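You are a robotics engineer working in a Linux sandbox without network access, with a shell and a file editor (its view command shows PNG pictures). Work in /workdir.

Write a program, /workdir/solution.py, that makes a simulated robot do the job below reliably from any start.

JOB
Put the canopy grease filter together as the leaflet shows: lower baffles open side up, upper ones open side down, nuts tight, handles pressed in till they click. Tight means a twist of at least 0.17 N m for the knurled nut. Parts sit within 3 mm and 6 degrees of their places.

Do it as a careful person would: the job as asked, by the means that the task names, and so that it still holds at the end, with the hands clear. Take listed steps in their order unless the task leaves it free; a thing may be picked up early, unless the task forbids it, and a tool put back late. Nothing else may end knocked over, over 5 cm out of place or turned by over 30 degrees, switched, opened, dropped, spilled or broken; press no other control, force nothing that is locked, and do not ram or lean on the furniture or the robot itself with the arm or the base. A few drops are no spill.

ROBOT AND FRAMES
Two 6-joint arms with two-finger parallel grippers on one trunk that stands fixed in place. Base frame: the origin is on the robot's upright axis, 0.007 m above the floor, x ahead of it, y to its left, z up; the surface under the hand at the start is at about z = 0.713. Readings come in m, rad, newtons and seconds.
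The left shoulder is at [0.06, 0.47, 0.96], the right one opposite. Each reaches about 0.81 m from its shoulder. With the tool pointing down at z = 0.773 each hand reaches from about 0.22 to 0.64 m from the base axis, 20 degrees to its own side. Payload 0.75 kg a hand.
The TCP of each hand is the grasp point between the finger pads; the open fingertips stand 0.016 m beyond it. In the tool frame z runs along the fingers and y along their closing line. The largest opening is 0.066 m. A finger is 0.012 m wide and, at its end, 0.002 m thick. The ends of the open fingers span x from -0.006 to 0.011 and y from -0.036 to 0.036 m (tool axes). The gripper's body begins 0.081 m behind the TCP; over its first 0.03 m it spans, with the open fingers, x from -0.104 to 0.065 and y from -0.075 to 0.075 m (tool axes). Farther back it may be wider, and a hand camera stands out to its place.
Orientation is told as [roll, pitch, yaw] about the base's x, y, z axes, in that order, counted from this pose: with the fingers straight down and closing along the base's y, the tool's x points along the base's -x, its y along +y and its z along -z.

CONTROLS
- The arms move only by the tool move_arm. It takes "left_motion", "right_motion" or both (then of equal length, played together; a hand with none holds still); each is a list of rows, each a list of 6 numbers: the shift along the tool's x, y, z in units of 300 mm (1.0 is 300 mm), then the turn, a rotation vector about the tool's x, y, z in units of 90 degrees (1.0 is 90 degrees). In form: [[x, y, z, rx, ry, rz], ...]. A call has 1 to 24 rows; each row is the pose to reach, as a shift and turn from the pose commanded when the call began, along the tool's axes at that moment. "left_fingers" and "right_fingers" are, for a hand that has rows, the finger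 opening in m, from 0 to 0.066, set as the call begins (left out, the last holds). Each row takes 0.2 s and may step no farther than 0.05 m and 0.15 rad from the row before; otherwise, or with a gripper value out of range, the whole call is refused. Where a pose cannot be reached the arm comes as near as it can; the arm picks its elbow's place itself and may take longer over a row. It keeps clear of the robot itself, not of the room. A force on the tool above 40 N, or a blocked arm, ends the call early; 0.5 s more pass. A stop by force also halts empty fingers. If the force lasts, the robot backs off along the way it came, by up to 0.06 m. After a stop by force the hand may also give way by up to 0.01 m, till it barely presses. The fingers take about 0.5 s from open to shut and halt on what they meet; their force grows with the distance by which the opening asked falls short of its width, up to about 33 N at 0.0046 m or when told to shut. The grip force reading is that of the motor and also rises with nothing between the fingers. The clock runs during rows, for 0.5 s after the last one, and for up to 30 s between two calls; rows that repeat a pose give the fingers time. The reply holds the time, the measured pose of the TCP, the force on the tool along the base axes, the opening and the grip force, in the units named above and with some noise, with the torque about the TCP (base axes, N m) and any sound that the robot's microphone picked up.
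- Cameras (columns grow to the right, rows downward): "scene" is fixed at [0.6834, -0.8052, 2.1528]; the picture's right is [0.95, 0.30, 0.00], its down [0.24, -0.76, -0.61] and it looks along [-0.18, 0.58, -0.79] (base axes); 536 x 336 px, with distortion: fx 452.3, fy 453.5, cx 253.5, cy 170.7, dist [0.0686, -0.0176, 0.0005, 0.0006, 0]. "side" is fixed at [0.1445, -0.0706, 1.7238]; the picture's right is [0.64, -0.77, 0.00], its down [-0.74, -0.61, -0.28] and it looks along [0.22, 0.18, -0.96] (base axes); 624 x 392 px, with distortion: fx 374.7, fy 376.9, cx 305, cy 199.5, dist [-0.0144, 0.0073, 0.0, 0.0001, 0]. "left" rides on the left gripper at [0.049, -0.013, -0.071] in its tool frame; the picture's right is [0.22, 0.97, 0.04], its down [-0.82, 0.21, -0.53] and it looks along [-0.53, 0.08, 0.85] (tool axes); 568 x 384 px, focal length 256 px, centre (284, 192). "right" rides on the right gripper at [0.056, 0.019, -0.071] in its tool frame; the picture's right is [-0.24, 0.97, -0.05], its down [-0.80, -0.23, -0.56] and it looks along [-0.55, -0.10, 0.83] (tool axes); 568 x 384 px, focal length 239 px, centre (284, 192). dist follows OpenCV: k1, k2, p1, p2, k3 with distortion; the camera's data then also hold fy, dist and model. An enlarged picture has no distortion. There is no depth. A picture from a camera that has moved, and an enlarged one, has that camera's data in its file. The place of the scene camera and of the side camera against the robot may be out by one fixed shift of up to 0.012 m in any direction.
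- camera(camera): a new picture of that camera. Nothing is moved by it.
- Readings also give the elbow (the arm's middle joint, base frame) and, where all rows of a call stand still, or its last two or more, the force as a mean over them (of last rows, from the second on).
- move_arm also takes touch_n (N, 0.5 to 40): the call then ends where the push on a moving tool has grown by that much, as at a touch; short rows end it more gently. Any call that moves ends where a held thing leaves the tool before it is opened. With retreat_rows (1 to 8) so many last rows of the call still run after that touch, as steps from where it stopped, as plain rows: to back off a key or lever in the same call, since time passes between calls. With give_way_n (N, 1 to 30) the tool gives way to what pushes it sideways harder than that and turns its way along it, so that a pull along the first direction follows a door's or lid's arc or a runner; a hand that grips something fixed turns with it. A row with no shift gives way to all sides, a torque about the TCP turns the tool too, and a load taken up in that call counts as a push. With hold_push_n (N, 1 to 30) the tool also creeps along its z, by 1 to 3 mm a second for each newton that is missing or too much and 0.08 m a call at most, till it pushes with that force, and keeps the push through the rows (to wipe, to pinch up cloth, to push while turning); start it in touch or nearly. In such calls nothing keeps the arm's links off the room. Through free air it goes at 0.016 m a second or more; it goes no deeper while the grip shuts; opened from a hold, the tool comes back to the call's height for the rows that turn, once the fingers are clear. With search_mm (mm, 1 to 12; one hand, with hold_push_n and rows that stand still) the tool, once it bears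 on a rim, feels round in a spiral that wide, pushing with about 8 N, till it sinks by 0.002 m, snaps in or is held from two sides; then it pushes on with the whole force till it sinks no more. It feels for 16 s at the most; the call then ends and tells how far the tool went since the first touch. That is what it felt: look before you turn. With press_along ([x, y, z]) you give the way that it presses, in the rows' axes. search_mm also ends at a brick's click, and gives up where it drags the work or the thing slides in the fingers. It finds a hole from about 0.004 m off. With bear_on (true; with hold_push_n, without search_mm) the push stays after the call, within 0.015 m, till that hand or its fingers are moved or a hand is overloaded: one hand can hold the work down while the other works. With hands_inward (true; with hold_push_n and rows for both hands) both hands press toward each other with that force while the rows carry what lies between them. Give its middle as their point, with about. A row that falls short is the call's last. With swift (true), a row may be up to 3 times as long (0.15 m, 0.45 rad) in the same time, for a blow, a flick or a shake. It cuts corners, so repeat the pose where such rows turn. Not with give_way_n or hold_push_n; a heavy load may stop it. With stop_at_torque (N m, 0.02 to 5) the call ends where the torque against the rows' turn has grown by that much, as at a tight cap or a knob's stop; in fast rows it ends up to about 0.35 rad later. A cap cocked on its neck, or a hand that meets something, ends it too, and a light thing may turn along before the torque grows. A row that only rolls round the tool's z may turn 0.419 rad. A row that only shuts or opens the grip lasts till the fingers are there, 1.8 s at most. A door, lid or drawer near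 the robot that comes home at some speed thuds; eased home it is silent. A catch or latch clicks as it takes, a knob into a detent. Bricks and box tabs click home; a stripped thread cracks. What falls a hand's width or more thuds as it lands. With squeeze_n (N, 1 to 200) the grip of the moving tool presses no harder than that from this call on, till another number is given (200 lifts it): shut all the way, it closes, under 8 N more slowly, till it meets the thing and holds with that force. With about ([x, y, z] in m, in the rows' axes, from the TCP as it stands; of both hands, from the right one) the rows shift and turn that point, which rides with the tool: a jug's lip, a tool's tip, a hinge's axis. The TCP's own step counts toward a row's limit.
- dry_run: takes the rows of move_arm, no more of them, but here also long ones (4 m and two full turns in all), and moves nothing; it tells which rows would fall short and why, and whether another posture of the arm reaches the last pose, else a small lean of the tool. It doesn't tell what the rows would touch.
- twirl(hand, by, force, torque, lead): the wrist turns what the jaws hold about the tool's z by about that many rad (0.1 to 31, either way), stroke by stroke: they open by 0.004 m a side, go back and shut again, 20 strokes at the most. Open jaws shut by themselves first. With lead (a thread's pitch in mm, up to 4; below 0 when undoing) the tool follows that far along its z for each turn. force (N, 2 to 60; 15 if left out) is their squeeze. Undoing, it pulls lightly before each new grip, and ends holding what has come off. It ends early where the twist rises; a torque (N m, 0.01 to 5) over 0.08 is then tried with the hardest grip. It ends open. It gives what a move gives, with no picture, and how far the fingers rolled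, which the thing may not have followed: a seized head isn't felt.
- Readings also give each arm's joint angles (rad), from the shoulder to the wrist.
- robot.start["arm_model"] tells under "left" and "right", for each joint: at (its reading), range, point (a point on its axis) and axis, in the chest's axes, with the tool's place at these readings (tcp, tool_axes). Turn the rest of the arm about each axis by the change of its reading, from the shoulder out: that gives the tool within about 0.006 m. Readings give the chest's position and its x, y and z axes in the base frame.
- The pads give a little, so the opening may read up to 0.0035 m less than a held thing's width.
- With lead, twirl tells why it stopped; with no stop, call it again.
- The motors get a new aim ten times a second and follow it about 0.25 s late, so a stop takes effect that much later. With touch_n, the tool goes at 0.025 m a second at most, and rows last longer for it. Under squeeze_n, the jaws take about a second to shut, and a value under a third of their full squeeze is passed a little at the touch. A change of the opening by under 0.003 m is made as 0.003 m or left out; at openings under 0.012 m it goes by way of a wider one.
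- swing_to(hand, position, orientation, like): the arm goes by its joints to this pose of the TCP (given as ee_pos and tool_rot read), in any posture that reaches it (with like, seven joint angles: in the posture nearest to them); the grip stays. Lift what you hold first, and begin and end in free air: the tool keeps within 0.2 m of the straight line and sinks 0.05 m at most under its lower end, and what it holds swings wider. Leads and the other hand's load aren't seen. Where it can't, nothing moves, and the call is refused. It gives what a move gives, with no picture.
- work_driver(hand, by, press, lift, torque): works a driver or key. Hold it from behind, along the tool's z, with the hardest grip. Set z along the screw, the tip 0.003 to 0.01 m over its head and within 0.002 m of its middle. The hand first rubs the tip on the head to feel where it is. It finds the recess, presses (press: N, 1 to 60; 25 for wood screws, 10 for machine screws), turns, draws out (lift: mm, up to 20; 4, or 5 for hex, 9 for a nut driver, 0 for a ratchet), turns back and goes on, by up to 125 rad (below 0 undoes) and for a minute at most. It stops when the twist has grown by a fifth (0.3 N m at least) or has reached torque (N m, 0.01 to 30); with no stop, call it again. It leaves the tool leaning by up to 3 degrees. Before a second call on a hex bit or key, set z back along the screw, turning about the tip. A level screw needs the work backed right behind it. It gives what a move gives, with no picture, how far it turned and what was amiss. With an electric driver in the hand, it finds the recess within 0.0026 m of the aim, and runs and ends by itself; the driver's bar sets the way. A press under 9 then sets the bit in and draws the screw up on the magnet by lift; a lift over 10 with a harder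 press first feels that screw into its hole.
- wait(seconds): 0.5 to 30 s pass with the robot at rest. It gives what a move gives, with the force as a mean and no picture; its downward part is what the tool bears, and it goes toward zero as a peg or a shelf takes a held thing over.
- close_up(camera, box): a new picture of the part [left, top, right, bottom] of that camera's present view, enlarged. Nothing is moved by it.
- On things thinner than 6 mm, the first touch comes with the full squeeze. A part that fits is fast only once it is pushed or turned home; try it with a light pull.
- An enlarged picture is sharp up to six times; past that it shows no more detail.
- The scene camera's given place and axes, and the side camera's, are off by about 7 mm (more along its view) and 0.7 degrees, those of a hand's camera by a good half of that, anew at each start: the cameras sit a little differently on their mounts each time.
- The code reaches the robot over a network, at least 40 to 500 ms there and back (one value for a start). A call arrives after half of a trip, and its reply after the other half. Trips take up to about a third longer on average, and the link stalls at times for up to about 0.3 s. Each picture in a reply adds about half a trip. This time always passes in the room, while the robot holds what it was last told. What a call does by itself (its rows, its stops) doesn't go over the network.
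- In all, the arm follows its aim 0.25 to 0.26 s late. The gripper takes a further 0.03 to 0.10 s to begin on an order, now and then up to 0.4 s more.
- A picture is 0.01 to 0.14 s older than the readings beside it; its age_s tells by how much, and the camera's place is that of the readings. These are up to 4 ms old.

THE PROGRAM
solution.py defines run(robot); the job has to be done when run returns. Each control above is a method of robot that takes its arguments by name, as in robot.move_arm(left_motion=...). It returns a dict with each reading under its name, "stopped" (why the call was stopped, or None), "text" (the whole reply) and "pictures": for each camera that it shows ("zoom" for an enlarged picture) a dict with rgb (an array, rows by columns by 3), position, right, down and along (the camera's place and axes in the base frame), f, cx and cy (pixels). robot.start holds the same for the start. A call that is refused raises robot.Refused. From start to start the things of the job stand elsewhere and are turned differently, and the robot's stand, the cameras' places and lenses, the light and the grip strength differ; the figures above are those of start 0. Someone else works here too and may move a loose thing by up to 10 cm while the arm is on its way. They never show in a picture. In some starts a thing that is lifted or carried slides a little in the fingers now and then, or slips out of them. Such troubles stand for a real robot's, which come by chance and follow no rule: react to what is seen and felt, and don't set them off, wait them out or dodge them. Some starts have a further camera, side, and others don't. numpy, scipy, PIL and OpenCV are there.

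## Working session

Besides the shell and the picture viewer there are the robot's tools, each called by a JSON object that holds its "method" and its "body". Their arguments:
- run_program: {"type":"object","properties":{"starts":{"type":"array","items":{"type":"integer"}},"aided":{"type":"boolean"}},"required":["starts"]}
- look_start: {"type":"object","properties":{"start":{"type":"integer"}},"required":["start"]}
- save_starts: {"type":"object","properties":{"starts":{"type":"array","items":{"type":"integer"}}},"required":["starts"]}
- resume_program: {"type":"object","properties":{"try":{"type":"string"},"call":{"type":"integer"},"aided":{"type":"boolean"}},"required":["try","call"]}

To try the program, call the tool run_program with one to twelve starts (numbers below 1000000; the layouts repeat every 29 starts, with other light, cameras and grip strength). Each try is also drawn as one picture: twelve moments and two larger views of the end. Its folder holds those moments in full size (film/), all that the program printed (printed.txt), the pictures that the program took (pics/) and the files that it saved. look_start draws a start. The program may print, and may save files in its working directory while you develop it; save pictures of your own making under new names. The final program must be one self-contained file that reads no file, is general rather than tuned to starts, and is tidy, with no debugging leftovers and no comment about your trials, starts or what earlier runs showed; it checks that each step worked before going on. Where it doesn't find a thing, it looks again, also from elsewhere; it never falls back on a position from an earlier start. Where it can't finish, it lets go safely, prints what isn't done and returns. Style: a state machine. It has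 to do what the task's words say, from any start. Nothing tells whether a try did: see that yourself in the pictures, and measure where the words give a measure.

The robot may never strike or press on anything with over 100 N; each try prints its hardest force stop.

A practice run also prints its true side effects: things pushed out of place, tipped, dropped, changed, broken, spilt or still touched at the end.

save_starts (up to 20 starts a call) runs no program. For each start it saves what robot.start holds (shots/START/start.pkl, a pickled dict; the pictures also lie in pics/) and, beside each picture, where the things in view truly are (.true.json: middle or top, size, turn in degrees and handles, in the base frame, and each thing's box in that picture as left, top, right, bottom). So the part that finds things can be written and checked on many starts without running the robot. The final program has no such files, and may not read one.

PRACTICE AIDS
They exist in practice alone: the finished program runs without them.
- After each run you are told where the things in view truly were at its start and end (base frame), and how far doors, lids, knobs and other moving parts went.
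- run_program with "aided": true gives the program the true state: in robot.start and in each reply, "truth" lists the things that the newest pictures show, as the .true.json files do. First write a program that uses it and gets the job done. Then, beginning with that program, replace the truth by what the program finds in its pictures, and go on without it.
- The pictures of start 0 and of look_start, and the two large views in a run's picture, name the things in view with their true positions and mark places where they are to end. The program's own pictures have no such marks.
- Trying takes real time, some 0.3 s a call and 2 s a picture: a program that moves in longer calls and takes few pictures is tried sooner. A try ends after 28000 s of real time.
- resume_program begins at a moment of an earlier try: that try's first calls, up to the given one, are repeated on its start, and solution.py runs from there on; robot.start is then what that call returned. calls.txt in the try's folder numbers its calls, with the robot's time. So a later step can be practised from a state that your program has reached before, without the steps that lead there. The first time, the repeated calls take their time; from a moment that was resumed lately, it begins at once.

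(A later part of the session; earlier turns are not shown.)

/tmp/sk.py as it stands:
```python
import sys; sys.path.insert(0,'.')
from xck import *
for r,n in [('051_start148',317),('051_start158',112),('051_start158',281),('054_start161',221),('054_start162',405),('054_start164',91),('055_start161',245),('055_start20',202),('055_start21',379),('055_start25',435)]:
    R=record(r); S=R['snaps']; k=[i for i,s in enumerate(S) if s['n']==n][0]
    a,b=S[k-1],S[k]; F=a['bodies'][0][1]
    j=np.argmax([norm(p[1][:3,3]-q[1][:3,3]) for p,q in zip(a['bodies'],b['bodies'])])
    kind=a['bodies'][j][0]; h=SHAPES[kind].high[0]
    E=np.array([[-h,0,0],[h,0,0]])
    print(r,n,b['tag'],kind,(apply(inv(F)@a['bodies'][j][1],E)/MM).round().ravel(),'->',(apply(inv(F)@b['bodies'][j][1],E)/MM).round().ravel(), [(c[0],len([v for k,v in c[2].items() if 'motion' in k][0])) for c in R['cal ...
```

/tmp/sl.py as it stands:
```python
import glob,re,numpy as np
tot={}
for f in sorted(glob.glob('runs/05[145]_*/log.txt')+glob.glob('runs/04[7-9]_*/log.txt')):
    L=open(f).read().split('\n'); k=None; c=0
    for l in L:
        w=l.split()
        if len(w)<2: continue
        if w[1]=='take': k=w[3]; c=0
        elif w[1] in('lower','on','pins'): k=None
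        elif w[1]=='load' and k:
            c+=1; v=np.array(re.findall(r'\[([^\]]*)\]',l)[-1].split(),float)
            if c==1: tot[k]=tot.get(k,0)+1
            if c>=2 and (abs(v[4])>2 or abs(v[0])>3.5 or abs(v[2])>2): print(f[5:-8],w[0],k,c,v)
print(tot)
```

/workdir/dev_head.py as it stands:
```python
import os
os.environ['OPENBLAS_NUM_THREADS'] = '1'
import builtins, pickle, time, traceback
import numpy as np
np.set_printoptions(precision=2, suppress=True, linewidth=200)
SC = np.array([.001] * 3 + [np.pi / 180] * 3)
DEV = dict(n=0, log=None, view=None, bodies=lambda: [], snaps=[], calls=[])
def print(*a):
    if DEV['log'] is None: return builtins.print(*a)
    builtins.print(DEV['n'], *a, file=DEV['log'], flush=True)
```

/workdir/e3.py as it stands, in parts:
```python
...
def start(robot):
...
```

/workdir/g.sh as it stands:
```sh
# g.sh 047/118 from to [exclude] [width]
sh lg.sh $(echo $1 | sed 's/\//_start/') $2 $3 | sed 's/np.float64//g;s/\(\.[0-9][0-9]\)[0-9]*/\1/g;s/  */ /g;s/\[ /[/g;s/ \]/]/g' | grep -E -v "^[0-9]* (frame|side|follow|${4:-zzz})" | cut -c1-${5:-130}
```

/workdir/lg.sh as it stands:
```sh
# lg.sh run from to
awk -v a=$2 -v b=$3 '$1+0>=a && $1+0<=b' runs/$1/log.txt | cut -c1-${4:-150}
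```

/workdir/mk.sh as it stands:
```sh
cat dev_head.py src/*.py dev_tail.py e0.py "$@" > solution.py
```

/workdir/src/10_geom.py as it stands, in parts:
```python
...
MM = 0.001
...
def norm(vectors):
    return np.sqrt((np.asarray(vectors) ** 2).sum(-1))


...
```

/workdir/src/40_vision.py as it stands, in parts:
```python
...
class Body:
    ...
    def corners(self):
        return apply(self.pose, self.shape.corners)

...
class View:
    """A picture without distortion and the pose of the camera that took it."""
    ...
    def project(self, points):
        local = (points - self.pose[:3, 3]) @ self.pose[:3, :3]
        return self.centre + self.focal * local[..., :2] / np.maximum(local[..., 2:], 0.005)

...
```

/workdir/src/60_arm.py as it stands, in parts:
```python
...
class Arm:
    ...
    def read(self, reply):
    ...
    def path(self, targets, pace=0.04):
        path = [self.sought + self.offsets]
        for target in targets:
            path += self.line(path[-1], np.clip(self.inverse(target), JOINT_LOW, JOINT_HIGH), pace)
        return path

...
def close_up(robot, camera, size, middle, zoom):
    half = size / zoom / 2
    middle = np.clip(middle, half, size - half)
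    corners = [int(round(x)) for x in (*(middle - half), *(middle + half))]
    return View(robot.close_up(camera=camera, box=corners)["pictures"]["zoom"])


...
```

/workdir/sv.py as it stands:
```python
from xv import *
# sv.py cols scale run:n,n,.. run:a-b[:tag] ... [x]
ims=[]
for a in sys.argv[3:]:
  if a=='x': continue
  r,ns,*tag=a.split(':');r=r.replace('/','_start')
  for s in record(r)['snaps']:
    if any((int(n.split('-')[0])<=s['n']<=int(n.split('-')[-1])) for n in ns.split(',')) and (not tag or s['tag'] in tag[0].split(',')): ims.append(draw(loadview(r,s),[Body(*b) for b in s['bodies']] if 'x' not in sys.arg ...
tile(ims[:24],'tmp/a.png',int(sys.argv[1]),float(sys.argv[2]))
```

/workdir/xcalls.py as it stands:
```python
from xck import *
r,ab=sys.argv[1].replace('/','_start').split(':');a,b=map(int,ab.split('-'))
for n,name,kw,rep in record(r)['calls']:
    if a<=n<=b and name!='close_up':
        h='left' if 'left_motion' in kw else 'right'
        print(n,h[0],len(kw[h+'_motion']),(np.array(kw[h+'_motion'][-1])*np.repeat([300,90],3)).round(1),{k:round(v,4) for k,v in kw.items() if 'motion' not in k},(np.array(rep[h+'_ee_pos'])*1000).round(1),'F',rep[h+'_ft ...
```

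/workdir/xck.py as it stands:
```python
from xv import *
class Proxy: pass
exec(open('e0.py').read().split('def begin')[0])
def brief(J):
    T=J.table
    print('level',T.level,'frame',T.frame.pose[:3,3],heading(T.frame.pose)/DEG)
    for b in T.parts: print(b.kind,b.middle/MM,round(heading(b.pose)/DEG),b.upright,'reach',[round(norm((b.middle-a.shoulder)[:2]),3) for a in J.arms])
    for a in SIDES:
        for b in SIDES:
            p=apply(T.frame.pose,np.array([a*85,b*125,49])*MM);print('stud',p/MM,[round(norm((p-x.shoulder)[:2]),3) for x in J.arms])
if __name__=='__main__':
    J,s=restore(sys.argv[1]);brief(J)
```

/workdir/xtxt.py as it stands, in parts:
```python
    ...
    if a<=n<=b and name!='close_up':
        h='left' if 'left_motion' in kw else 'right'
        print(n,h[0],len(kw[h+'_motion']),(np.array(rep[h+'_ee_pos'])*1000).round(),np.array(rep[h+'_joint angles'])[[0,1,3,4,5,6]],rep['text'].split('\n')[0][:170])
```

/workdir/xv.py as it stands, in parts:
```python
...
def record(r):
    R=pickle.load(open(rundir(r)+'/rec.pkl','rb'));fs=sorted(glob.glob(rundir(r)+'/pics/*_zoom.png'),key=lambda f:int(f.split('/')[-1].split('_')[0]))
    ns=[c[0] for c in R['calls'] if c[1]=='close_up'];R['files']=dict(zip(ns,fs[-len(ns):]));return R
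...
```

{"method": "run_program", "body": {"starts": [47,49,50,51,52,53,54,55,56,57]}}

```text
start 47: the program ran to its end; ended at 1792 s after 1045 calls; force stops 0; side effects: none; picture: runs/057_start47/film.png
truly, at the start (base frame, m): 
truly, at the end (base frame, m): filter frame middle [0.369, 0.177, 0.749], turned -87.0 degrees; baffle middle [0.367, 0.226, 0.734], turned -88.0 degrees; baffle middle [0.371, 0.129, 0.734], turned -87.0 degrees; baffle middle [0.369, 0.177, 0.734], turned 92.0 degrees; baffle middle [0.373, 0.082, 0.734], turned 93.0 degrees; baffle middle [0.364, 0.273, 0.734], turned -88.0 degrees; baffle middle [0.368, 0.201, 0.753], turned 93.0 degrees; baffle middle [0.372, 0.104, 0.753], turned 92.0 degrees; baffle middle [0.37, 0.152, 0.753], turned 92.0 degrees; baffle middle [0.364, 0.249, 0.753], turned 92.0 degrees; spacer comb middle [0.283, 0.173, 0.751], turned -88.0 degrees; clamp bar middle [0.453, 0.181, 0.764], turned -88.0 degrees; spacer comb middle [0.454, 0.18, 0.751], turned -88.0 degrees; clamp bar middle [0.284, 0.174, 0.764], turned -88.0 degrees; filter handle middle [0.284, 0.174, 0.779], turned 92.0 degrees; filter handle middle [0.453, 0.181, 0.779], turned 92.0 degrees
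182 baffle does not go in
FITTED 19
calls 1045 real 2418 cpu 83

start 49: the program ran to its end; ended at 2056 s after 1196 calls; force stops 0; side effects: none; picture: runs/057_start49/film.png
truly, at the start (base frame, m): 
truly, at the end (base frame, m): filter frame middle [0.373, 0.172, 0.753], turned -91.0 degrees; baffle middle [0.372, 0.076, 0.738], turned -92.0 degrees; baffle middle [0.373, 0.123, 0.738], turned -92.0 degrees; baffle middle [0.373, 0.172, 0.738], turned -92.0 degrees; baffle middle [0.374, 0.22, 0.738], turned -91.0 degrees; baffle middle [0.376, 0.267, 0.738], turned 89.0 degrees; baffle middle [0.373, 0.149, 0.757], turned 89.0 degrees; baffle middle [0.375, 0.244, 0.757], turned 88.0 degrees; baffle middle [0.371, 0.1, 0.757], turned 88.0 degrees; baffle middle [0.374, 0.196, 0.757], turned 88.0 degrees; spacer comb middle [0.459, 0.17, 0.755], turned -91.0 degrees; clamp bar middle [0.459, 0.169, 0.768], turned -91.0 degrees; spacer comb middle [0.289, 0.174, 0.755], turned -91.0 degrees; clamp bar middle [0.289, 0.174, 0.768], turned -91.0 degrees; filter handle middle [0.459, 0.169, 0.783], turned -91.0 degrees; filter handle middle [0.289, 0.174, 0.783], turned 88.0 degrees
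506 handle does not show in the fingers; 1012 handle's pins don't find their holes; 1094 handle's pins don't find their holes; 1156 handle can't be taken that way; 1158 handle can't be taken that way
FITTED 19
calls 1196 real 2868 cpu 124

start 50: the program ran to its end; ended at 3032 s after 1671 calls; force stops 0; side effects: none; picture: runs/057_start50/film.png
truly, at the start (base frame, m): 
truly, at the end (base frame, m): filter frame middle [0.352, -0.035, 0.75], turned -59.0 degrees; baffle middle [0.377, -0.076, 0.735], turned -59.0 degrees; baffle middle [0.402, -0.117, 0.735], turned -59.0 degrees; baffle middle [0.329, 0.007, 0.735], turned -59.0 degrees; baffle middle [0.352, -0.035, 0.735], turned -59.0 degrees; baffle middle [0.303, 0.047, 0.735], turned -60.0 degrees; baffle middle [0.389, -0.096, 0.754], turned -59.0 degrees; baffle middle [0.365, -0.055, 0.754], turned 121.0 degrees; baffle middle [0.34, -0.014, 0.754], turned 120.0 degrees; baffle middle [0.316, 0.027, 0.754], turned -59.0 degrees; spacer comb middle [0.279, -0.078, 0.751], turned -59.0 degrees; clamp bar middle [0.28, -0.078, 0.765], turned -59.0 degrees; spacer comb middle [0.426, 0.009, 0.751], turned -59.0 degrees; clamp bar middle [0.426, 0.008, 0.765], turned 121.0 degrees; filter handle middle [0.531, 0.196, 0.746], turned 96.0 degrees; filter handle middle [0.611, 0.493, 0.73], turned 153.0 degrees
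422 frame is not where it was; 477 baffle does not lie in its seat; 529 baffle does not lie in its seat; 1034 fingers don't get round the nut
FITTED 16
calls 1671 real 3137 cpu 159

start 51: the program ran to its end; ended at 1550 s after 982 calls; force stops 0; side effects: none; picture: runs/057_start51/film.png
truly, at the start (base frame, m): 
truly, at the end (base frame, m): filter frame middle [0.351, 0.154, 0.753], turned -84.0 degrees; baffle middle [0.356, 0.107, 0.738], turned -84.0 degrees; baffle middle [0.341, 0.25, 0.738], turned 96.0 degrees; baffle middle [0.36, 0.059, 0.738], turned -84.0 degrees; baffle middle [0.352, 0.154, 0.738], turned 96.0 degrees; baffle middle [0.346, 0.203, 0.738], turned -84.0 degrees; baffle middle [0.343, 0.226, 0.757], turned 96.0 degrees; baffle middle [0.349, 0.178, 0.757], turned 96.0 degrees; baffle middle [0.353, 0.13, 0.757], turned 96.0 degrees; baffle middle [0.358, 0.083, 0.757], turned 96.0 degrees; spacer comb middle [0.266, 0.146, 0.755], turned -84.0 degrees; clamp bar middle [0.266, 0.146, 0.768], turned -85.0 degrees; spacer comb middle [0.435, 0.163, 0.755], turned -84.0 degrees; clamp bar middle [0.435, 0.162, 0.768], turned -84.0 degrees; filter handle middle [0.266, 0.146, 0.783], turned 95.0 degrees; filter handle middle [0.435, 0.162, 0.783], turned 95.0 degrees
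120 baffle does not go in
FITTED 19
calls 982 real 2269 cpu 86

start 52: the program ran to its end; ended at 1812 s after 1063 calls; force stops 0; side effects: none; picture: runs/057_start52/film.png
truly, at the start (base frame, m): 
truly, at the end (base frame, m): filter frame middle [0.406, 0.25, 0.75], turned -80.0 degrees; baffle middle [0.414, 0.203, 0.735], turned -80.0 degrees; baffle middle [0.422, 0.155, 0.735], turned -80.0 degrees; baffle middle [0.397, 0.297, 0.735], turned 100.0 degrees; baffle middle [0.405, 0.25, 0.735], turned 100.0 degrees; baffle middle [0.389, 0.344, 0.735], turned -80.0 degrees; baffle middle [0.393, 0.321, 0.754], turned 100.0 degrees; baffle middle [0.417, 0.178, 0.754], turned 100.0 degrees; baffle middle [0.401, 0.273, 0.754], turned 100.0 degrees; baffle middle [0.409, 0.225, 0.754], turned 100.0 degrees; spacer comb middle [0.489, 0.264, 0.751], turned 100.0 degrees; clamp bar middle [0.489, 0.265, 0.765], turned -80.0 degrees; spacer comb middle [0.322, 0.235, 0.751], turned -80.0 degrees; clamp bar middle [0.321, 0.236, 0.765], turned -80.0 degrees; filter handle middle [0.321, 0.236, 0.779], turned -80.0 degrees; filter handle middle [0.489, 0.265, 0.779], turned 99.0 degrees
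368 DROP baffle; 444 baffle is not where it was
FITTED 19
calls 1063 real 2643 cpu 103

start 53: the program ran to its end; ended at 1418 s after 591 calls; force stops 2, the hardest at 40 N; side effects: none; picture: runs/057_start53/film.png
truly, at the start (base frame, m): 
truly, at the end (base frame, m): 
266 comb does not lie in its seat; 375 left arm stopped in row 2 (left hand): t; 380 left arm stopped in row 3 (left hand): t; 385 left arm stopped in row 3 (left hand): t; 390 left arm stopped in row 16 (left hand): ; 453 frame is not where it was; 503 baffle is not where it was; 591 comb does not lie in its seat
FITTED 5
calls 591 real 1464 cpu 259

start 54: the program ran to its end; ended at 1492 s after 912 calls; force stops 0; side effects: none; picture: runs/057_start54/film.png
truly, at the start (base frame, m): 
truly, at the end (base frame, m): filter frame middle [0.367, 0.164, 0.746], turned -86.0 degrees; baffle middle [0.371, 0.117, 0.731], turned -86.0 degrees; baffle middle [0.368, 0.165, 0.731], turned -86.0 degrees; baffle middle [0.365, 0.212, 0.731], turned -86.0 degrees; baffle middle [0.36, 0.259, 0.731], turned -86.0 degrees; baffle middle [0.374, 0.068, 0.731], turned 94.0 degrees; baffle middle [0.373, 0.092, 0.75], turned 94.0 degrees; baffle middle [0.366, 0.188, 0.75], turned 94.0 degrees; baffle middle [0.363, 0.235, 0.75], turned 94.0 degrees; baffle middle [0.37, 0.139, 0.75], turned 94.0 degrees; spacer comb middle [0.283, 0.158, 0.748], turned -86.0 degrees; clamp bar middle [0.283, 0.158, 0.761], turned -86.0 degrees; spacer comb middle [0.453, 0.169, 0.748], turned -86.0 degrees; clamp bar middle [0.452, 0.169, 0.761], turned -86.0 degrees; filter handle middle [0.283, 0.158, 0.776], turned 94.0 degrees; filter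 handle middle [0.452, 0.169, 0.776], turned 94.0 degrees
249 comb is not where it was
FITTED 19
calls 912 real 2117 cpu 82

start 55: the program ran to its end; ended at 1782 s after 1024 calls; force stops 0; side effects: none; picture: runs/057_start55/film.png
truly, at the start (base frame, m): 
truly, at the end (base frame, m): filter frame middle [0.383, 0.186, 0.743], turned -97.0 degrees; baffle middle [0.377, 0.138, 0.728], turned -97.0 degrees; baffle middle [0.383, 0.185, 0.728], turned -97.0 degrees; baffle middle [0.389, 0.233, 0.728], turned -97.0 degrees; baffle middle [0.372, 0.09, 0.728], turned -97.0 degrees; baffle middle [0.394, 0.28, 0.728], turned -97.0 degrees; baffle middle [0.392, 0.257, 0.747], turned 83.0 degrees; baffle middle [0.375, 0.115, 0.747], turned 83.0 degrees; baffle middle [0.38, 0.162, 0.747], turned 83.0 degrees; baffle middle [0.386, 0.21, 0.747], turned 83.0 degrees; spacer comb middle [0.468, 0.176, 0.744], turned -97.0 degrees; clamp bar middle [0.467, 0.175, 0.758], turned -97.0 degrees; spacer comb middle [0.299, 0.196, 0.744], turned -97.0 degrees; clamp bar middle [0.299, 0.196, 0.758], turned -97.0 degrees; filter handle middle [0.299, 0.196, 0.772], turned 83.0 degrees; filter handle middle [0.467, 0.175, 0.772], turned 83.0 degrees
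314 DROP comb
FITTED 19
calls 1024 real 2470 cpu 86

start 56: the program ran to its end; ended at 1707 s after 1017 calls; force stops 0; side effects: none; picture: runs/057_start56/film.png
truly, at the start (base frame, m): 
truly, at the end (base frame, m): filter frame middle [0.348, 0.157, 0.738], turned -91.0 degrees; baffle middle [0.348, 0.109, 0.723], turned -91.0 degrees; baffle middle [0.346, 0.061, 0.723], turned 89.0 degrees; baffle middle [0.35, 0.205, 0.723], turned -91.0 degrees; baffle middle [0.348, 0.156, 0.723], turned -91.0 degrees; baffle middle [0.349, 0.252, 0.723], turned -91.0 degrees; baffle middle [0.349, 0.181, 0.742], turned 90.0 degrees; baffle middle [0.35, 0.229, 0.742], turned 90.0 degrees; baffle middle [0.348, 0.085, 0.742], turned 89.0 degrees; baffle middle [0.348, 0.133, 0.742], turned 89.0 degrees; spacer comb middle [0.263, 0.158, 0.74], turned -91.0 degrees; clamp bar middle [0.433, 0.155, 0.753], turned -91.0 degrees; spacer comb middle [0.434, 0.156, 0.74], turned 89.0 degrees; clamp bar middle [0.263, 0.158, 0.753], turned -91.0 degrees; filter handle middle [0.263, 0.158, 0.768], turned -91.0 degrees; filter handle middle [0.433, 0.155, 0.768], turned 89.0 degrees

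FITTED 19
calls 1017 real 2301 cpu 73

start 57: the program ran to its end; ended at 2040 s after 1229 calls; force stops 1, the hardest at 40 N; side effects: none; picture: runs/057_start57/film.png
truly, at the start (base frame, m): 
truly, at the end (base frame, m): filter frame middle [0.366, 0.23, 0.739], turned -85.0 degrees; baffle middle [0.371, 0.182, 0.724], turned -85.0 degrees; baffle middle [0.367, 0.23, 0.724], turned -85.0 degrees; baffle middle [0.359, 0.326, 0.724], turned 95.0 degrees; baffle middle [0.362, 0.278, 0.724], turned -85.0 degrees; baffle middle [0.374, 0.134, 0.724], turned -85.0 degrees; baffle middle [0.361, 0.301, 0.743], turned 95.0 degrees; baffle middle [0.365, 0.253, 0.743], turned 95.0 degrees; baffle middle [0.373, 0.157, 0.743], turned 95.0 degrees; baffle middle [0.369, 0.205, 0.743], turned 95.0 degrees; spacer comb middle [0.452, 0.237, 0.741], turned -85.0 degrees; clamp bar middle [0.282, 0.223, 0.754], turned -86.0 degrees; spacer comb middle [0.282, 0.223, 0.741], turned 95.0 degrees; clamp bar middle [0.452, 0.237, 0.754], turned -85.0 degrees; filter handle middle [0.282, 0.223, 0.769], turned 95.0 degrees; filter handle middle [0.452, 0.237, 0.769], turned 95.0 degrees
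324 comb does not lie in its seat; 429 comb does not lie in its seat; 724 left arm stopped in row 5 (left hand): t; 752 nut sits askew in the fingers
FITTED 19
calls 1229 real 2750 cpu 259
```

```bash
cd /workdir; sh lg.sh 057_start50 405 445 | cut -c1-150; python xcalls.py 057/50:412-424; sed -i 's/^for r,n in .*/for r,n in [(a.split(":")[0].replace("\/","_start"),int(a.split(":")[1])) for a in sys.argv[1:]]:/' /tmp/sk2.py /tmp/sk.py; python /tmp/sk2.py 057/50:422; python /tmp/sk.py 057/50:422; sed -i "s/^for f in sorted(.*/for f in sorted(glob.glob('runs\/%s_*\/log.txt'%sys.argv[1])):/;1s/$/,sys/" /tmp/sl.py; python /tmp/sl.py 057
```

```text
405 frame 0.7 2073 [ 0.31 -0.5  -0.6  -0.07  0.02  0.06] [-0.12  0.1   0.03 -0.05  0.02 -0.05] [  0.87 585.  ]
407 frame 0.7 962 [ 0.66 -0.22 -0.12  0.41  0.23 -0.07] [-0.05  0.02  0.26 -0.02 -0.01 -0.05] [  0.8 211. ]
409 frame 0.69 1589 [ 0.12  0.07 -0.87  0.24  0.27 -0.  ] [-0.18  0.18  0.13 -0.06  0.   -0.01] [  0.85 369.  ]
409 perch [ 0.   -0.21 -0.25 -0.29 -0.3  -0.29 -0.28]
409 inspect baffle 0.7 0 [-0.1  -0.88  0.01 -0.1  -0.57  0.02] -0.8
409 == fetch upper baffles 3.52 left [0.24 0.53] [0.   0.   9.77] [0.17 0.14 0.98]
412 confirm baffle 0.85 [-0.94 -1.11 -0.75  0.04  0.    0.1 ]
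418 take left baffle room 9.9 (2, array([0.73, 1.17])) (1, array([0.74, 0.08])) w 30.3 8.8 [ 0.12  0.28 -0.01  0.23 -0.1  -0.01]
420 load [0.53 0.7 ] 0.2691557507752918 [ 0.8  -0.69  3.47 -7.08 -2.46  0.34]
422 load [0.59 0.82] 0.3094204329716942 [ 0.3  -0.4  -1.43 -0.41 -8.53  0.05]
422 frame 0.19 1048 [-0.66  4.33  0.69  0.42  0.05  1.25] [ 0.06 -0.06 -0.27 -0.02 -0.    0.02] [  0.37 187.  ]
422 Setback: the frame is not where it was
424 spot 600 0.69 [0.39 0.  ]
427 load [0.74 0.72] 0.19748153451382355 [-4.25 -0.01  1.64  0.39 -1.54 -0.1 ]
413 l 4 [-3.4 -4.7 25.3 -0.1 -0.1  0.1] {'left_fingers': 0.0399} [247.5 517.4 759.4] F [2.9, 1.5, 3.6] w 40.1
414 l 2 [-3.3  6.7 -5.9 -0.  -1.  -0.5] {} [242.7 523.5 758.8] F [5.9, 0.8, -5.5] w 40.1
415 l 2 [-1.  -0.7 -2.  -0.  -0.4  0.2] {} [244.2 524.3 760.7] F [5.9, 0.4, -6.7] w 40.1
416 l 4 [-5.3 -3.5 20.  -0.1  0.2  0. ] {} [243.5 524.9 745.8] F [-4.8, -2.2, 3.9] w 40.1
417 l 2 [-0.8 -1.6  0.8 -0.1 -0.2  0.1] {} [244.8 525.2 744.5] F [-4.1, -1.0, 5.0] w 40.1
418 l 1 [0. 0. 0. 0. 0. 0.] {'left_fingers': 0.0} [245.  524.8 744.4] F [-4.1, -0.2, 8.8] w 30.3
419 l 4 [  7.2   4.4 -27.    0.2  -0.3   0.1] {} [245.5 523.6 766. ] F [5.4, 1.2, -8.3] w 29.6
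421 l 16 [ 122.  -401.6  -70.8    1.9   -4.7   27.8] {} [394.4 133.4 800.1] F [-6.2, 10.6, 4.2] w 29.6
423 l 3 [ -0.3   6.3 -26.5  -0.3  -1.2   0.2] {} [392.3 137.7 804.7] F [0.5, -0.6, -5.7] w 29.2
424 l 2 [ -0.9  -5.9 -12.    1.9  -0.3   0.1] {} [394.8 133.  815.3] F [-0.8, -0.3, -5.3] w 29.2
057_start50 422 left grasp tip [-1.32  0.29  6.41] [0.21 0.02 0.98]
   42/ba143 73/ba152 71/ba123 71/ba95 70/fr67 70/fr37 70/fr25 70/fr25 69/fr25 69/fr25 69/fr25 69/fr25 70/fr25 70/fr25 39/co4 39/co4
057_start50 422 over baffle [  -6.  385.   35. -178.  299.   27.] -> [ 96. -66.  88. -91. -63.  43.] [(421, 16)]
057_start49 248 baffle 2 [ 1.    0.23 -1.7   2.73 -6.18 -0.58]
057_start50 373 baffle 2 [-0.42  0.17 -1.19  0.17  7.81 -0.07]
057_start50 396 baffle 2 [-0.59 -0.28  0.73  0.05  2.65  0.31]
057_start50 422 baffle 2 [ 0.3  -0.4  -1.43 -0.41 -8.53  0.05]
057_start50 427 baffle 3 [-4.25 -0.01  1.64  0.39 -1.54 -0.1 ]
057_start50 599 baffle 2 [ 3.84 -0.44  1.21 -0.1  -0.34 -0.07]
057_start51 99 baffle 2 [-10.39   0.31  -3.01   0.27  -5.39  -0.98]
057_start52 224 baffle 2 [-0.43 -0.   -2.48 -0.57  0.08 -0.13]
057_start52 265 comb 2 [ 1.33  0.2  -4.43  0.4  -0.62 -0.08]
057_start52 300 comb 2 [ 0.62  0.01  3.2   3.31 -3.9   0.03]
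057_start53 367 comb 2 [-1.37  0.35  0.47  1.48  5.08 -0.16]
057_start54 340 baffle 2 [-1.41  0.19 -3.2  -0.38  2.56  0.51]
057_start54 362 baffle 2 [ 0.95 -0.78 -2.13 -0.74  0.9  -0.29]
057_start54 517 nut 2 [-0.51  0.13 -0.35  0.33  2.22 -0.01]
{'nut': 97, 'baffle': 115, 'comb': 37, 'strip': 19, 'handle': 21}
```

```bash
cd /workdir && cat > e14.py <<'EOF'
def main(robot):
    run, n, k = open('/workdir/tmp/e14.txt').read().split()
    C = {c[0]: c for c in pickle.load(open('/workdir/runs/%s/rec.pkl' % run, 'rb'))['calls']}
    scene = View(robot.camera(camera='scene')['pictures']['scene'])
    spot = scene.project(np.array([0.33, 0.33, 0.8]))
    close_up(robot, 'scene', scene.size, spot, 3)
    r = robot.move_arm(left_motion=C[int(n)][2]['left_motion'][:int(k)])
    builtins.print(r['left_ee_pos'], r['left_ft_force'], r['left_joint angles'], r['t'] - robot.start['t'], r['text'][-300:])
    close_up(robot, 'scene', scene.size, spot, 3)
    robot.camera(camera='left'); DEV['view'] = None
EOF
sh mk.sh e14.py; echo 057_start50 421 8 > tmp/e14.txt; python - <<'EOF'
from xck import *
R=record('057_start50')
for n,name,kw,rep in R['calls']:
    if n in (419,421): print(n, rep['t'], rep['left_joint angles'], rep['text'][-250:]); print((np.array(kw['left_motion'])*np.repeat([300,90],3)).round(1))
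EOF
```

```text
419 799.7 [-0.218, 0.234, 0.0, 2.525, -0.105, 0.621, 0.504]  [-0.005, -0.291, 0.0, 2.108, -0.012, 1.36, -0.042]
right_elbow: [0.0309, -0.47, 1.2638]
left joints allow a turn about the tool's z of: [3.491, -2.443]
chest position: [-0.0, 0.0, 0.96]
chest axes: [[1.0, 0.0, 0.0], [0.0, 1.0, 0.0], [0.0, 0.0, 1.0]]
[[  3.6   1.8 -11.2   0.2  -0.3   0.1]
 [  5.6   3.2 -19.    0.2  -0.3   0.1]
 [  7.2   4.4 -27.    0.2  -0.3   0.1]
 [  7.2   4.4 -27.    0.2  -0.3   0.1]]
421 804.1 [0.756, 0.712, 0.0, 1.384, 0.087, 1.18, 0.852]  -0.291, 0.0, 2.108, -0.012, 1.36, -0.042]
right_elbow: [0.0309, -0.47, 1.2638]
left joints allow a turn about the tool's z of: [3.84, -2.094]
chest position: [-0.0, 0.0001, 0.96]
chest axes: [[1.0, 0.0, 0.0], [0.0, 1.0, -0.0001], [0.0, 0.0001, 1.0]]
[[   2.5    1.9  -31.7    0.3   -0.3   -0. ]
 [   9.1    5.5  -61.6    0.3   -0.2    0. ]
 [  20.4  -27.6  -60.9   -0.1    0.2    1.8]
 [  30.1  -61.2  -64.4    0.    -0.3    4. ]
 [  39.8  -94.8  -67.9    0.1   -0.9    6.1]
 [  49.5 -128.5  -71.4    0.3   -1.4    8.3]
 [  59.1 -162.3  -74.9    0.5   -2.    10.5]
 [  68.8 -196.1  -78.5    0.7   -2.5   12.8]
 [  78.5 -230.   -82.2    0.9   -2.9   15.1]
 [  88.3 -263.9  -85.9    1.2   -3.4   17.5]
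 [  98.  -297.7  -89.6    1.4   -3.8   19.9]
 [ 107.8 -331.6  -93.4    1.7   -4.2   22.4]
 [ 117.6 -365.5  -97.3    1.9   -4.5   25. ]
 [ 127.4 -399.4 -101.3    2.2   -4.8   27.9]
 [ 122.  -401.6  -70.8    1.9   -4.7   27.8]
 [ 122.  -401.6  -70.8    1.9   -4.7   27.8]]
```

{"method": "resume_program", "body": {"try": "057_start50", "call": 420}}

```text
start 50: the program ran to its end; ended at 804 s after 5 calls; force stops 0; side effects: gf baffle9 is still touched; picture: runs/058_start50/film.png
truly, at the start (base frame, m): 
truly, at the end (base frame, m): 
[0.3146, 0.3324, 0.8282] [-8.6, 9.2, 2.7] [0.459, 0.209, 0.0, 2.169, 0.065, 0.958, 0.812] 3.3999999999999773 force: 0.1
right_joint angles: [-0.005, -0.291, 0.0, 2.108, -0.012, 1.36, -0.042]
right_elbow: [0.0311, -0.4702, 1.264]
left joints allow a turn about the tool's z of: [3.84, -2.094]
chest position: [-0.0001, 0.0001, 0.96]
chest axes: [[1.0, 0.0, 0.0001], [0.0, 1.0, -0.0001], [-0.0001, 0.0001, 1.0]]
calls 5 real 7 cpu 0
```

```bash
cd /workdir && ls runs/058_start50/pics | tail -12; python - <<'EOF'
import cv2,glob,numpy as np
fs=sorted(glob.glob('runs/058_start50/pics/*_zoom.png'))[-2:]+sorted(glob.glob('runs/058_start50/pics/*_left.png'))[-1:]
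cv2.imwrite('tmp/a.png',np.hstack([cv2.resize(cv2.imread(f),(640,410)) for f in fs]))
EOF
```

```text
469_zoom.json
469_zoom.png
470_scene.json
470_scene.png
471_zoom.json
471_zoom.png
473_zoom.json
473_zoom.png
474_left.json
474_left.png
```

View /workdir/tmp/a.png

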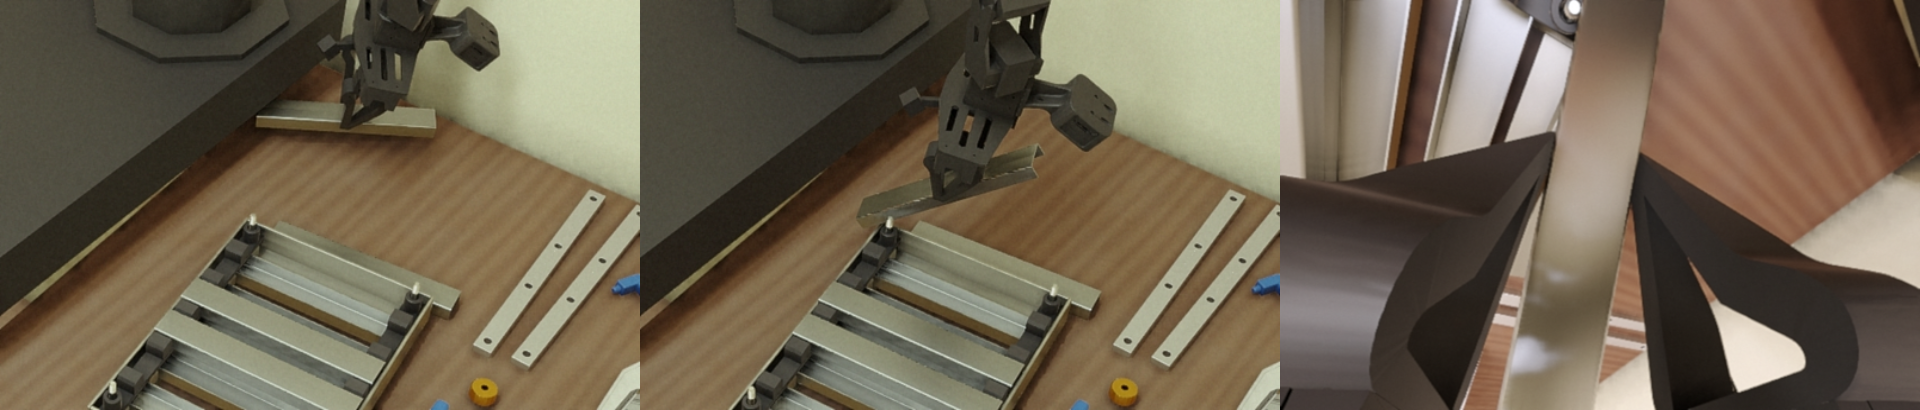

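```bash
cd /workdir && cat > /tmp/sk3.py <<'EOF'
import sys,re; sys.path.insert(0,'.')
from xck import *
rows=[]
for d in sorted(glob.glob('runs/05[1457]_*')):
    r=d[5:]; S={s['n']:s for s in record(r)['snaps']}; k=None
    for l in open(d+'/log.txt'):
        w=l.split()
        if len(w)<2: continue
        if w[1]=='take': k=w[3]; c=0
        elif w[1] in('lower','on','pins'): k=None
        elif w[1]=='load' and k in('baffle','comb','strip'):
            c+=1; v=np.array(re.findall(r'\[([^\]]*)\]',l)[-1].split(),float)
            if c==1: a=S[int(w[0])]; v1=v
            if c==2:
                b=S[int(w[0])]; j=np.argmax([norm(p[1][:3,3]-q[1][:3,3]) for p,q in zip(a['bodies'],b['bodies'])])
                B=Body(*a['bodies'][j]); i=B.corners[:,0].argmin()
                rows.append((round(B.corners[i,0]/MM),round(B.corners[i,1]/MM),r[:3]+'/'+r[9:],w[0],k[:2],v1[4],v[4]))
for x in sorted(rows):
    if x[0]<186 or abs(x[-1])>3: print(*x)
EOF
python /tmp/sk3.py; sh g.sh 057/53 235 400 "guesses|perch|load|lower" 150
```

```text
148 396 054/162 405 ba -0.18 -7.5
152 -240 054/161 221 ba -0.5 -8.49
153 -240 055/161 245 ba -0.25 -8.3
153 481 055/21 379 ba 0.39 12.69
154 482 057/50 422 ba -2.46 -8.53
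157 -10 054/164 91 ba 0.1 -11.32
163 -73 051/158 112 ba -0.04 15.11
167 429 055/25 435 ba 0.49 7.45
170 556 051/148 317 ba 0.5 7.59
171 -297 057/49 248 ba -0.02 -6.18
171 468 051/145 289 co 0.4 2.16
173 -296 055/20 202 ba -0.21 8.59
175 439 057/50 373 ba 0.12 7.81
176 -4 055/28 106 ba -0.01 0.08
177 464 054/164 336 ba -1.43 -0.21
178 -3 057/57 94 ba -0.23 -0.06
180 421 057/54 340 ba -2.12 2.56
181 -97 051/146 344 ba 0.05 0.1
181 399 055/27 378 ba 1.16 0.04
181 439 055/21 355 ba -0.25 -0.14
182 383 057/50 396 ba 0.47 2.65
183 384 055/21 329 ba -0.19 -0.02
183 422 055/25 397 ba -0.33 -0.02
183 490 057/54 362 ba -0.55 0.9
184 483 057/57 588 ba -0.18 0.12
184 486 055/28 381 ba 0.49 0.31
261 -216 057/51 99 ba 0.23 -5.39
271 106 057/53 367 co -0.12 5.08
567 -217 051/158 281 co -2.7 8.29
600 67 057/52 300 co 4.63 -3.9
238 take left comb room 15.8 (1, array([1.83, 2.82])) (0, array([0.93, 0.15])) w 17.0 5.9 [1.08 -1.5 -0.39 -0.21 -0.2 0.03]
249 in [-0.13 2.22 30.91 -1.52 2.23 28.65]
250 sink [-0.32 0.17 20.03 -0.61 0.17 20.5] 2.8
251 sink [-0.24 0.73 14.3 -0.39 0.73 14.44] 4.1
252 sink [0.87 0. 13.78 0.75 0. 14.69] 10.0
253 in [1.55 -16.23 31.16 0.67 -13.33 -8.56]
266 inspect comb 0.39 0 [-0.33 -0.49 28.37 -0.8 0.98 0.06] 0.2
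266 Setback: the comb does not lie in its seat
277 review 0.05 5
277 comb 0.43 | 0.43
294 review 0.13 10
294 comb 0.47 | 0.45
310 review 0.25 16
310 confirm baffle 0.84 [1.06 0.2 -0.54 0.01 0.19 0.03]
310 comb 0.47 | 0.43
338 review 1 26
338 found comb [174.17 -149.54 28.41] -90 [-0. 0.96 0.26]
338 comb 0.62 | 0.60
338 == fetch combs 7.58 right [0.54 -0.1] [0. 0. 8.] [-0.34 0. -0.94]
341 confirm comb 0.82 [-0.8 0.27 0.51 -0.08 0.29 0.14]
345 take right comb room 15.8 (1, array([1.43, 0.79])) (0, array([1.62, 0.45])) w 17.0 4.0 [-0.48 1.19 -0.51 0.2 -0.23 0.27]
347 spot 547 2.87 [0.31 -0.02]
353 == fetch combs 2.07 left [0.31 -0.02] [0. 0. 12.] [0. 0. -1.]
356 confirm comb 0.8 [2.51 -0.27 -1.3 0.05 -0.11 -0.4]
361 take left comb room 15.8 (1, array([0.8 , 1.57])) (1, array([2.1 , 0.64])) w 17.0 2.6 [0.74 -1.93 0.61 -0.14 -0.45 -0.25]
372 in [2.82 -3.62 56.32 1.24 -0.85 17.49]
375 < move_arm stopped in row 2 (left hand): the arm was blocked; the commanded pose is no 
375 Setback: the left arm stopped in row 2 (left hand): the arm was blocked; the commanded pose is now the measured one
379 spot 106 0.79 [0.28 0.13]
380 < move_arm stopped in row 3 (left hand): the arm was blocked; the commanded pose is no 
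380 Setback: the left arm stopped in row 3 (left hand): the arm was blocked; the commanded pose is now the measured one
384 spot 112 0.77 [0.28 0.09]
385 < move_arm stopped in row 3 (left hand): the force on the tool passed its limit at 40 
385 Setback: the left arm stopped in row 3 (left hand): the force on the tool passed its limit at 40 N (the readings are from after the stop); the com
387 spot 122 0.76 [0.28 0.09]
390 < move_arm stopped in row 16 (left hand): the force on the tool passed its limit at 40 
390 Setback: the left arm stopped in row 16 (left hand): the force on the tool passed its limit at 40 N (the readings are from after the stop); the co
391 spot 154 0.93 [0.41 -0.07]
```

```bash
cd /workdir && sh lg.sh 057_start53 239 278 | cut -c1-150; python sv.py 3 1.1 057/53:244-277
```

```text
240 load [0.47 0.47 0.41] 0 [ 0.56  0.46  0.28  0.32 -0.01 -0.27]
242 frame 0.6 1736 [ 0.63  0.3  -0.27  0.12  0.15 -0.18] [ 0.04 -0.3   0.28 -0.01 -0.12  0.08] [  0.78 677.  ]
244 load [0.51 0.4  0.44] 0 [-0.12  0.25  0.71  0.5  -0.08  0.02]
244 frame 0.65 1363 [-0.28  1.07 -0.48 -0.13  0.06 -0.01] [ 0.05 -0.77  0.54 -0.02  0.04  0.17] [  0.7 189. ]
248 lower [  0.4    5.13 -10.68  -2.48   1.9    6.69] [-0.66  0.13 30.52 -0.63  0.13 30.94] 4.2
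249 load [0.5  0.39 0.46] 0 [-1.91 -0.04 -0.66  0.3   0.56 -0.23]
249    in [-0.13  2.22 30.91 -1.52  2.23 28.65]
250 sink [-0.32  0.17 20.03 -0.61  0.17 20.5 ] 2.8
251 sink [-0.24  0.73 14.3  -0.39  0.73 14.44] 4.1
252 sink [ 0.87  0.   13.78  0.75  0.   14.69] 10.0
252 lower [  0.4    5.13 -10.68  -2.48   1.9    6.69] [ 0.87  0.   13.78  0.75  0.   14.69] 10.0
253 load [0.46 0.43 0.51] 0 [14.59  0.18 -2.73  0.12  8.51 -0.16]
253    in [  1.55 -16.23  31.16   0.67 -13.33  -8.56]
261 frame 0.65 1164 [ 0.42  0.45  0.37 -0.46 -0.03 -0.32] [-0.04  0.02  0.28  0.02  0.01 -0.01] [  0.87 408.  ]
263 frame 0.65 1139 [ 0.15 -0.54 -0.63 -0.58  0.05 -0.07] [-0.04 -0.17  0.53 -0.01 -0.01 -0.01] [  0.8 404. ]
266 frame 0.66 1543 [ 0.17 -0.57  0.11  0.02 -0.08  0.16] [ 0.06  0.06  0.17  0.    0.   -0.02] [  0.76 795.  ]
266 perch [ 0.   -0.01  0.01  0.   -0.02  0.03 -0.03]
266 inspect comb 0.39 0 [-0.33 -0.49 28.37 -0.8   0.98  0.06] 0.2
266 Setback: the comb does not lie in its seat
277 review 0.05 5
277 follow 0.56 [-0.99  1.13 -0.64 -0.24 -0.19 -0.  ]
277 guesses [0.43 0.43 0.42 0.42 0.42 0.42]
277 comb 0.43 | 0.43
```

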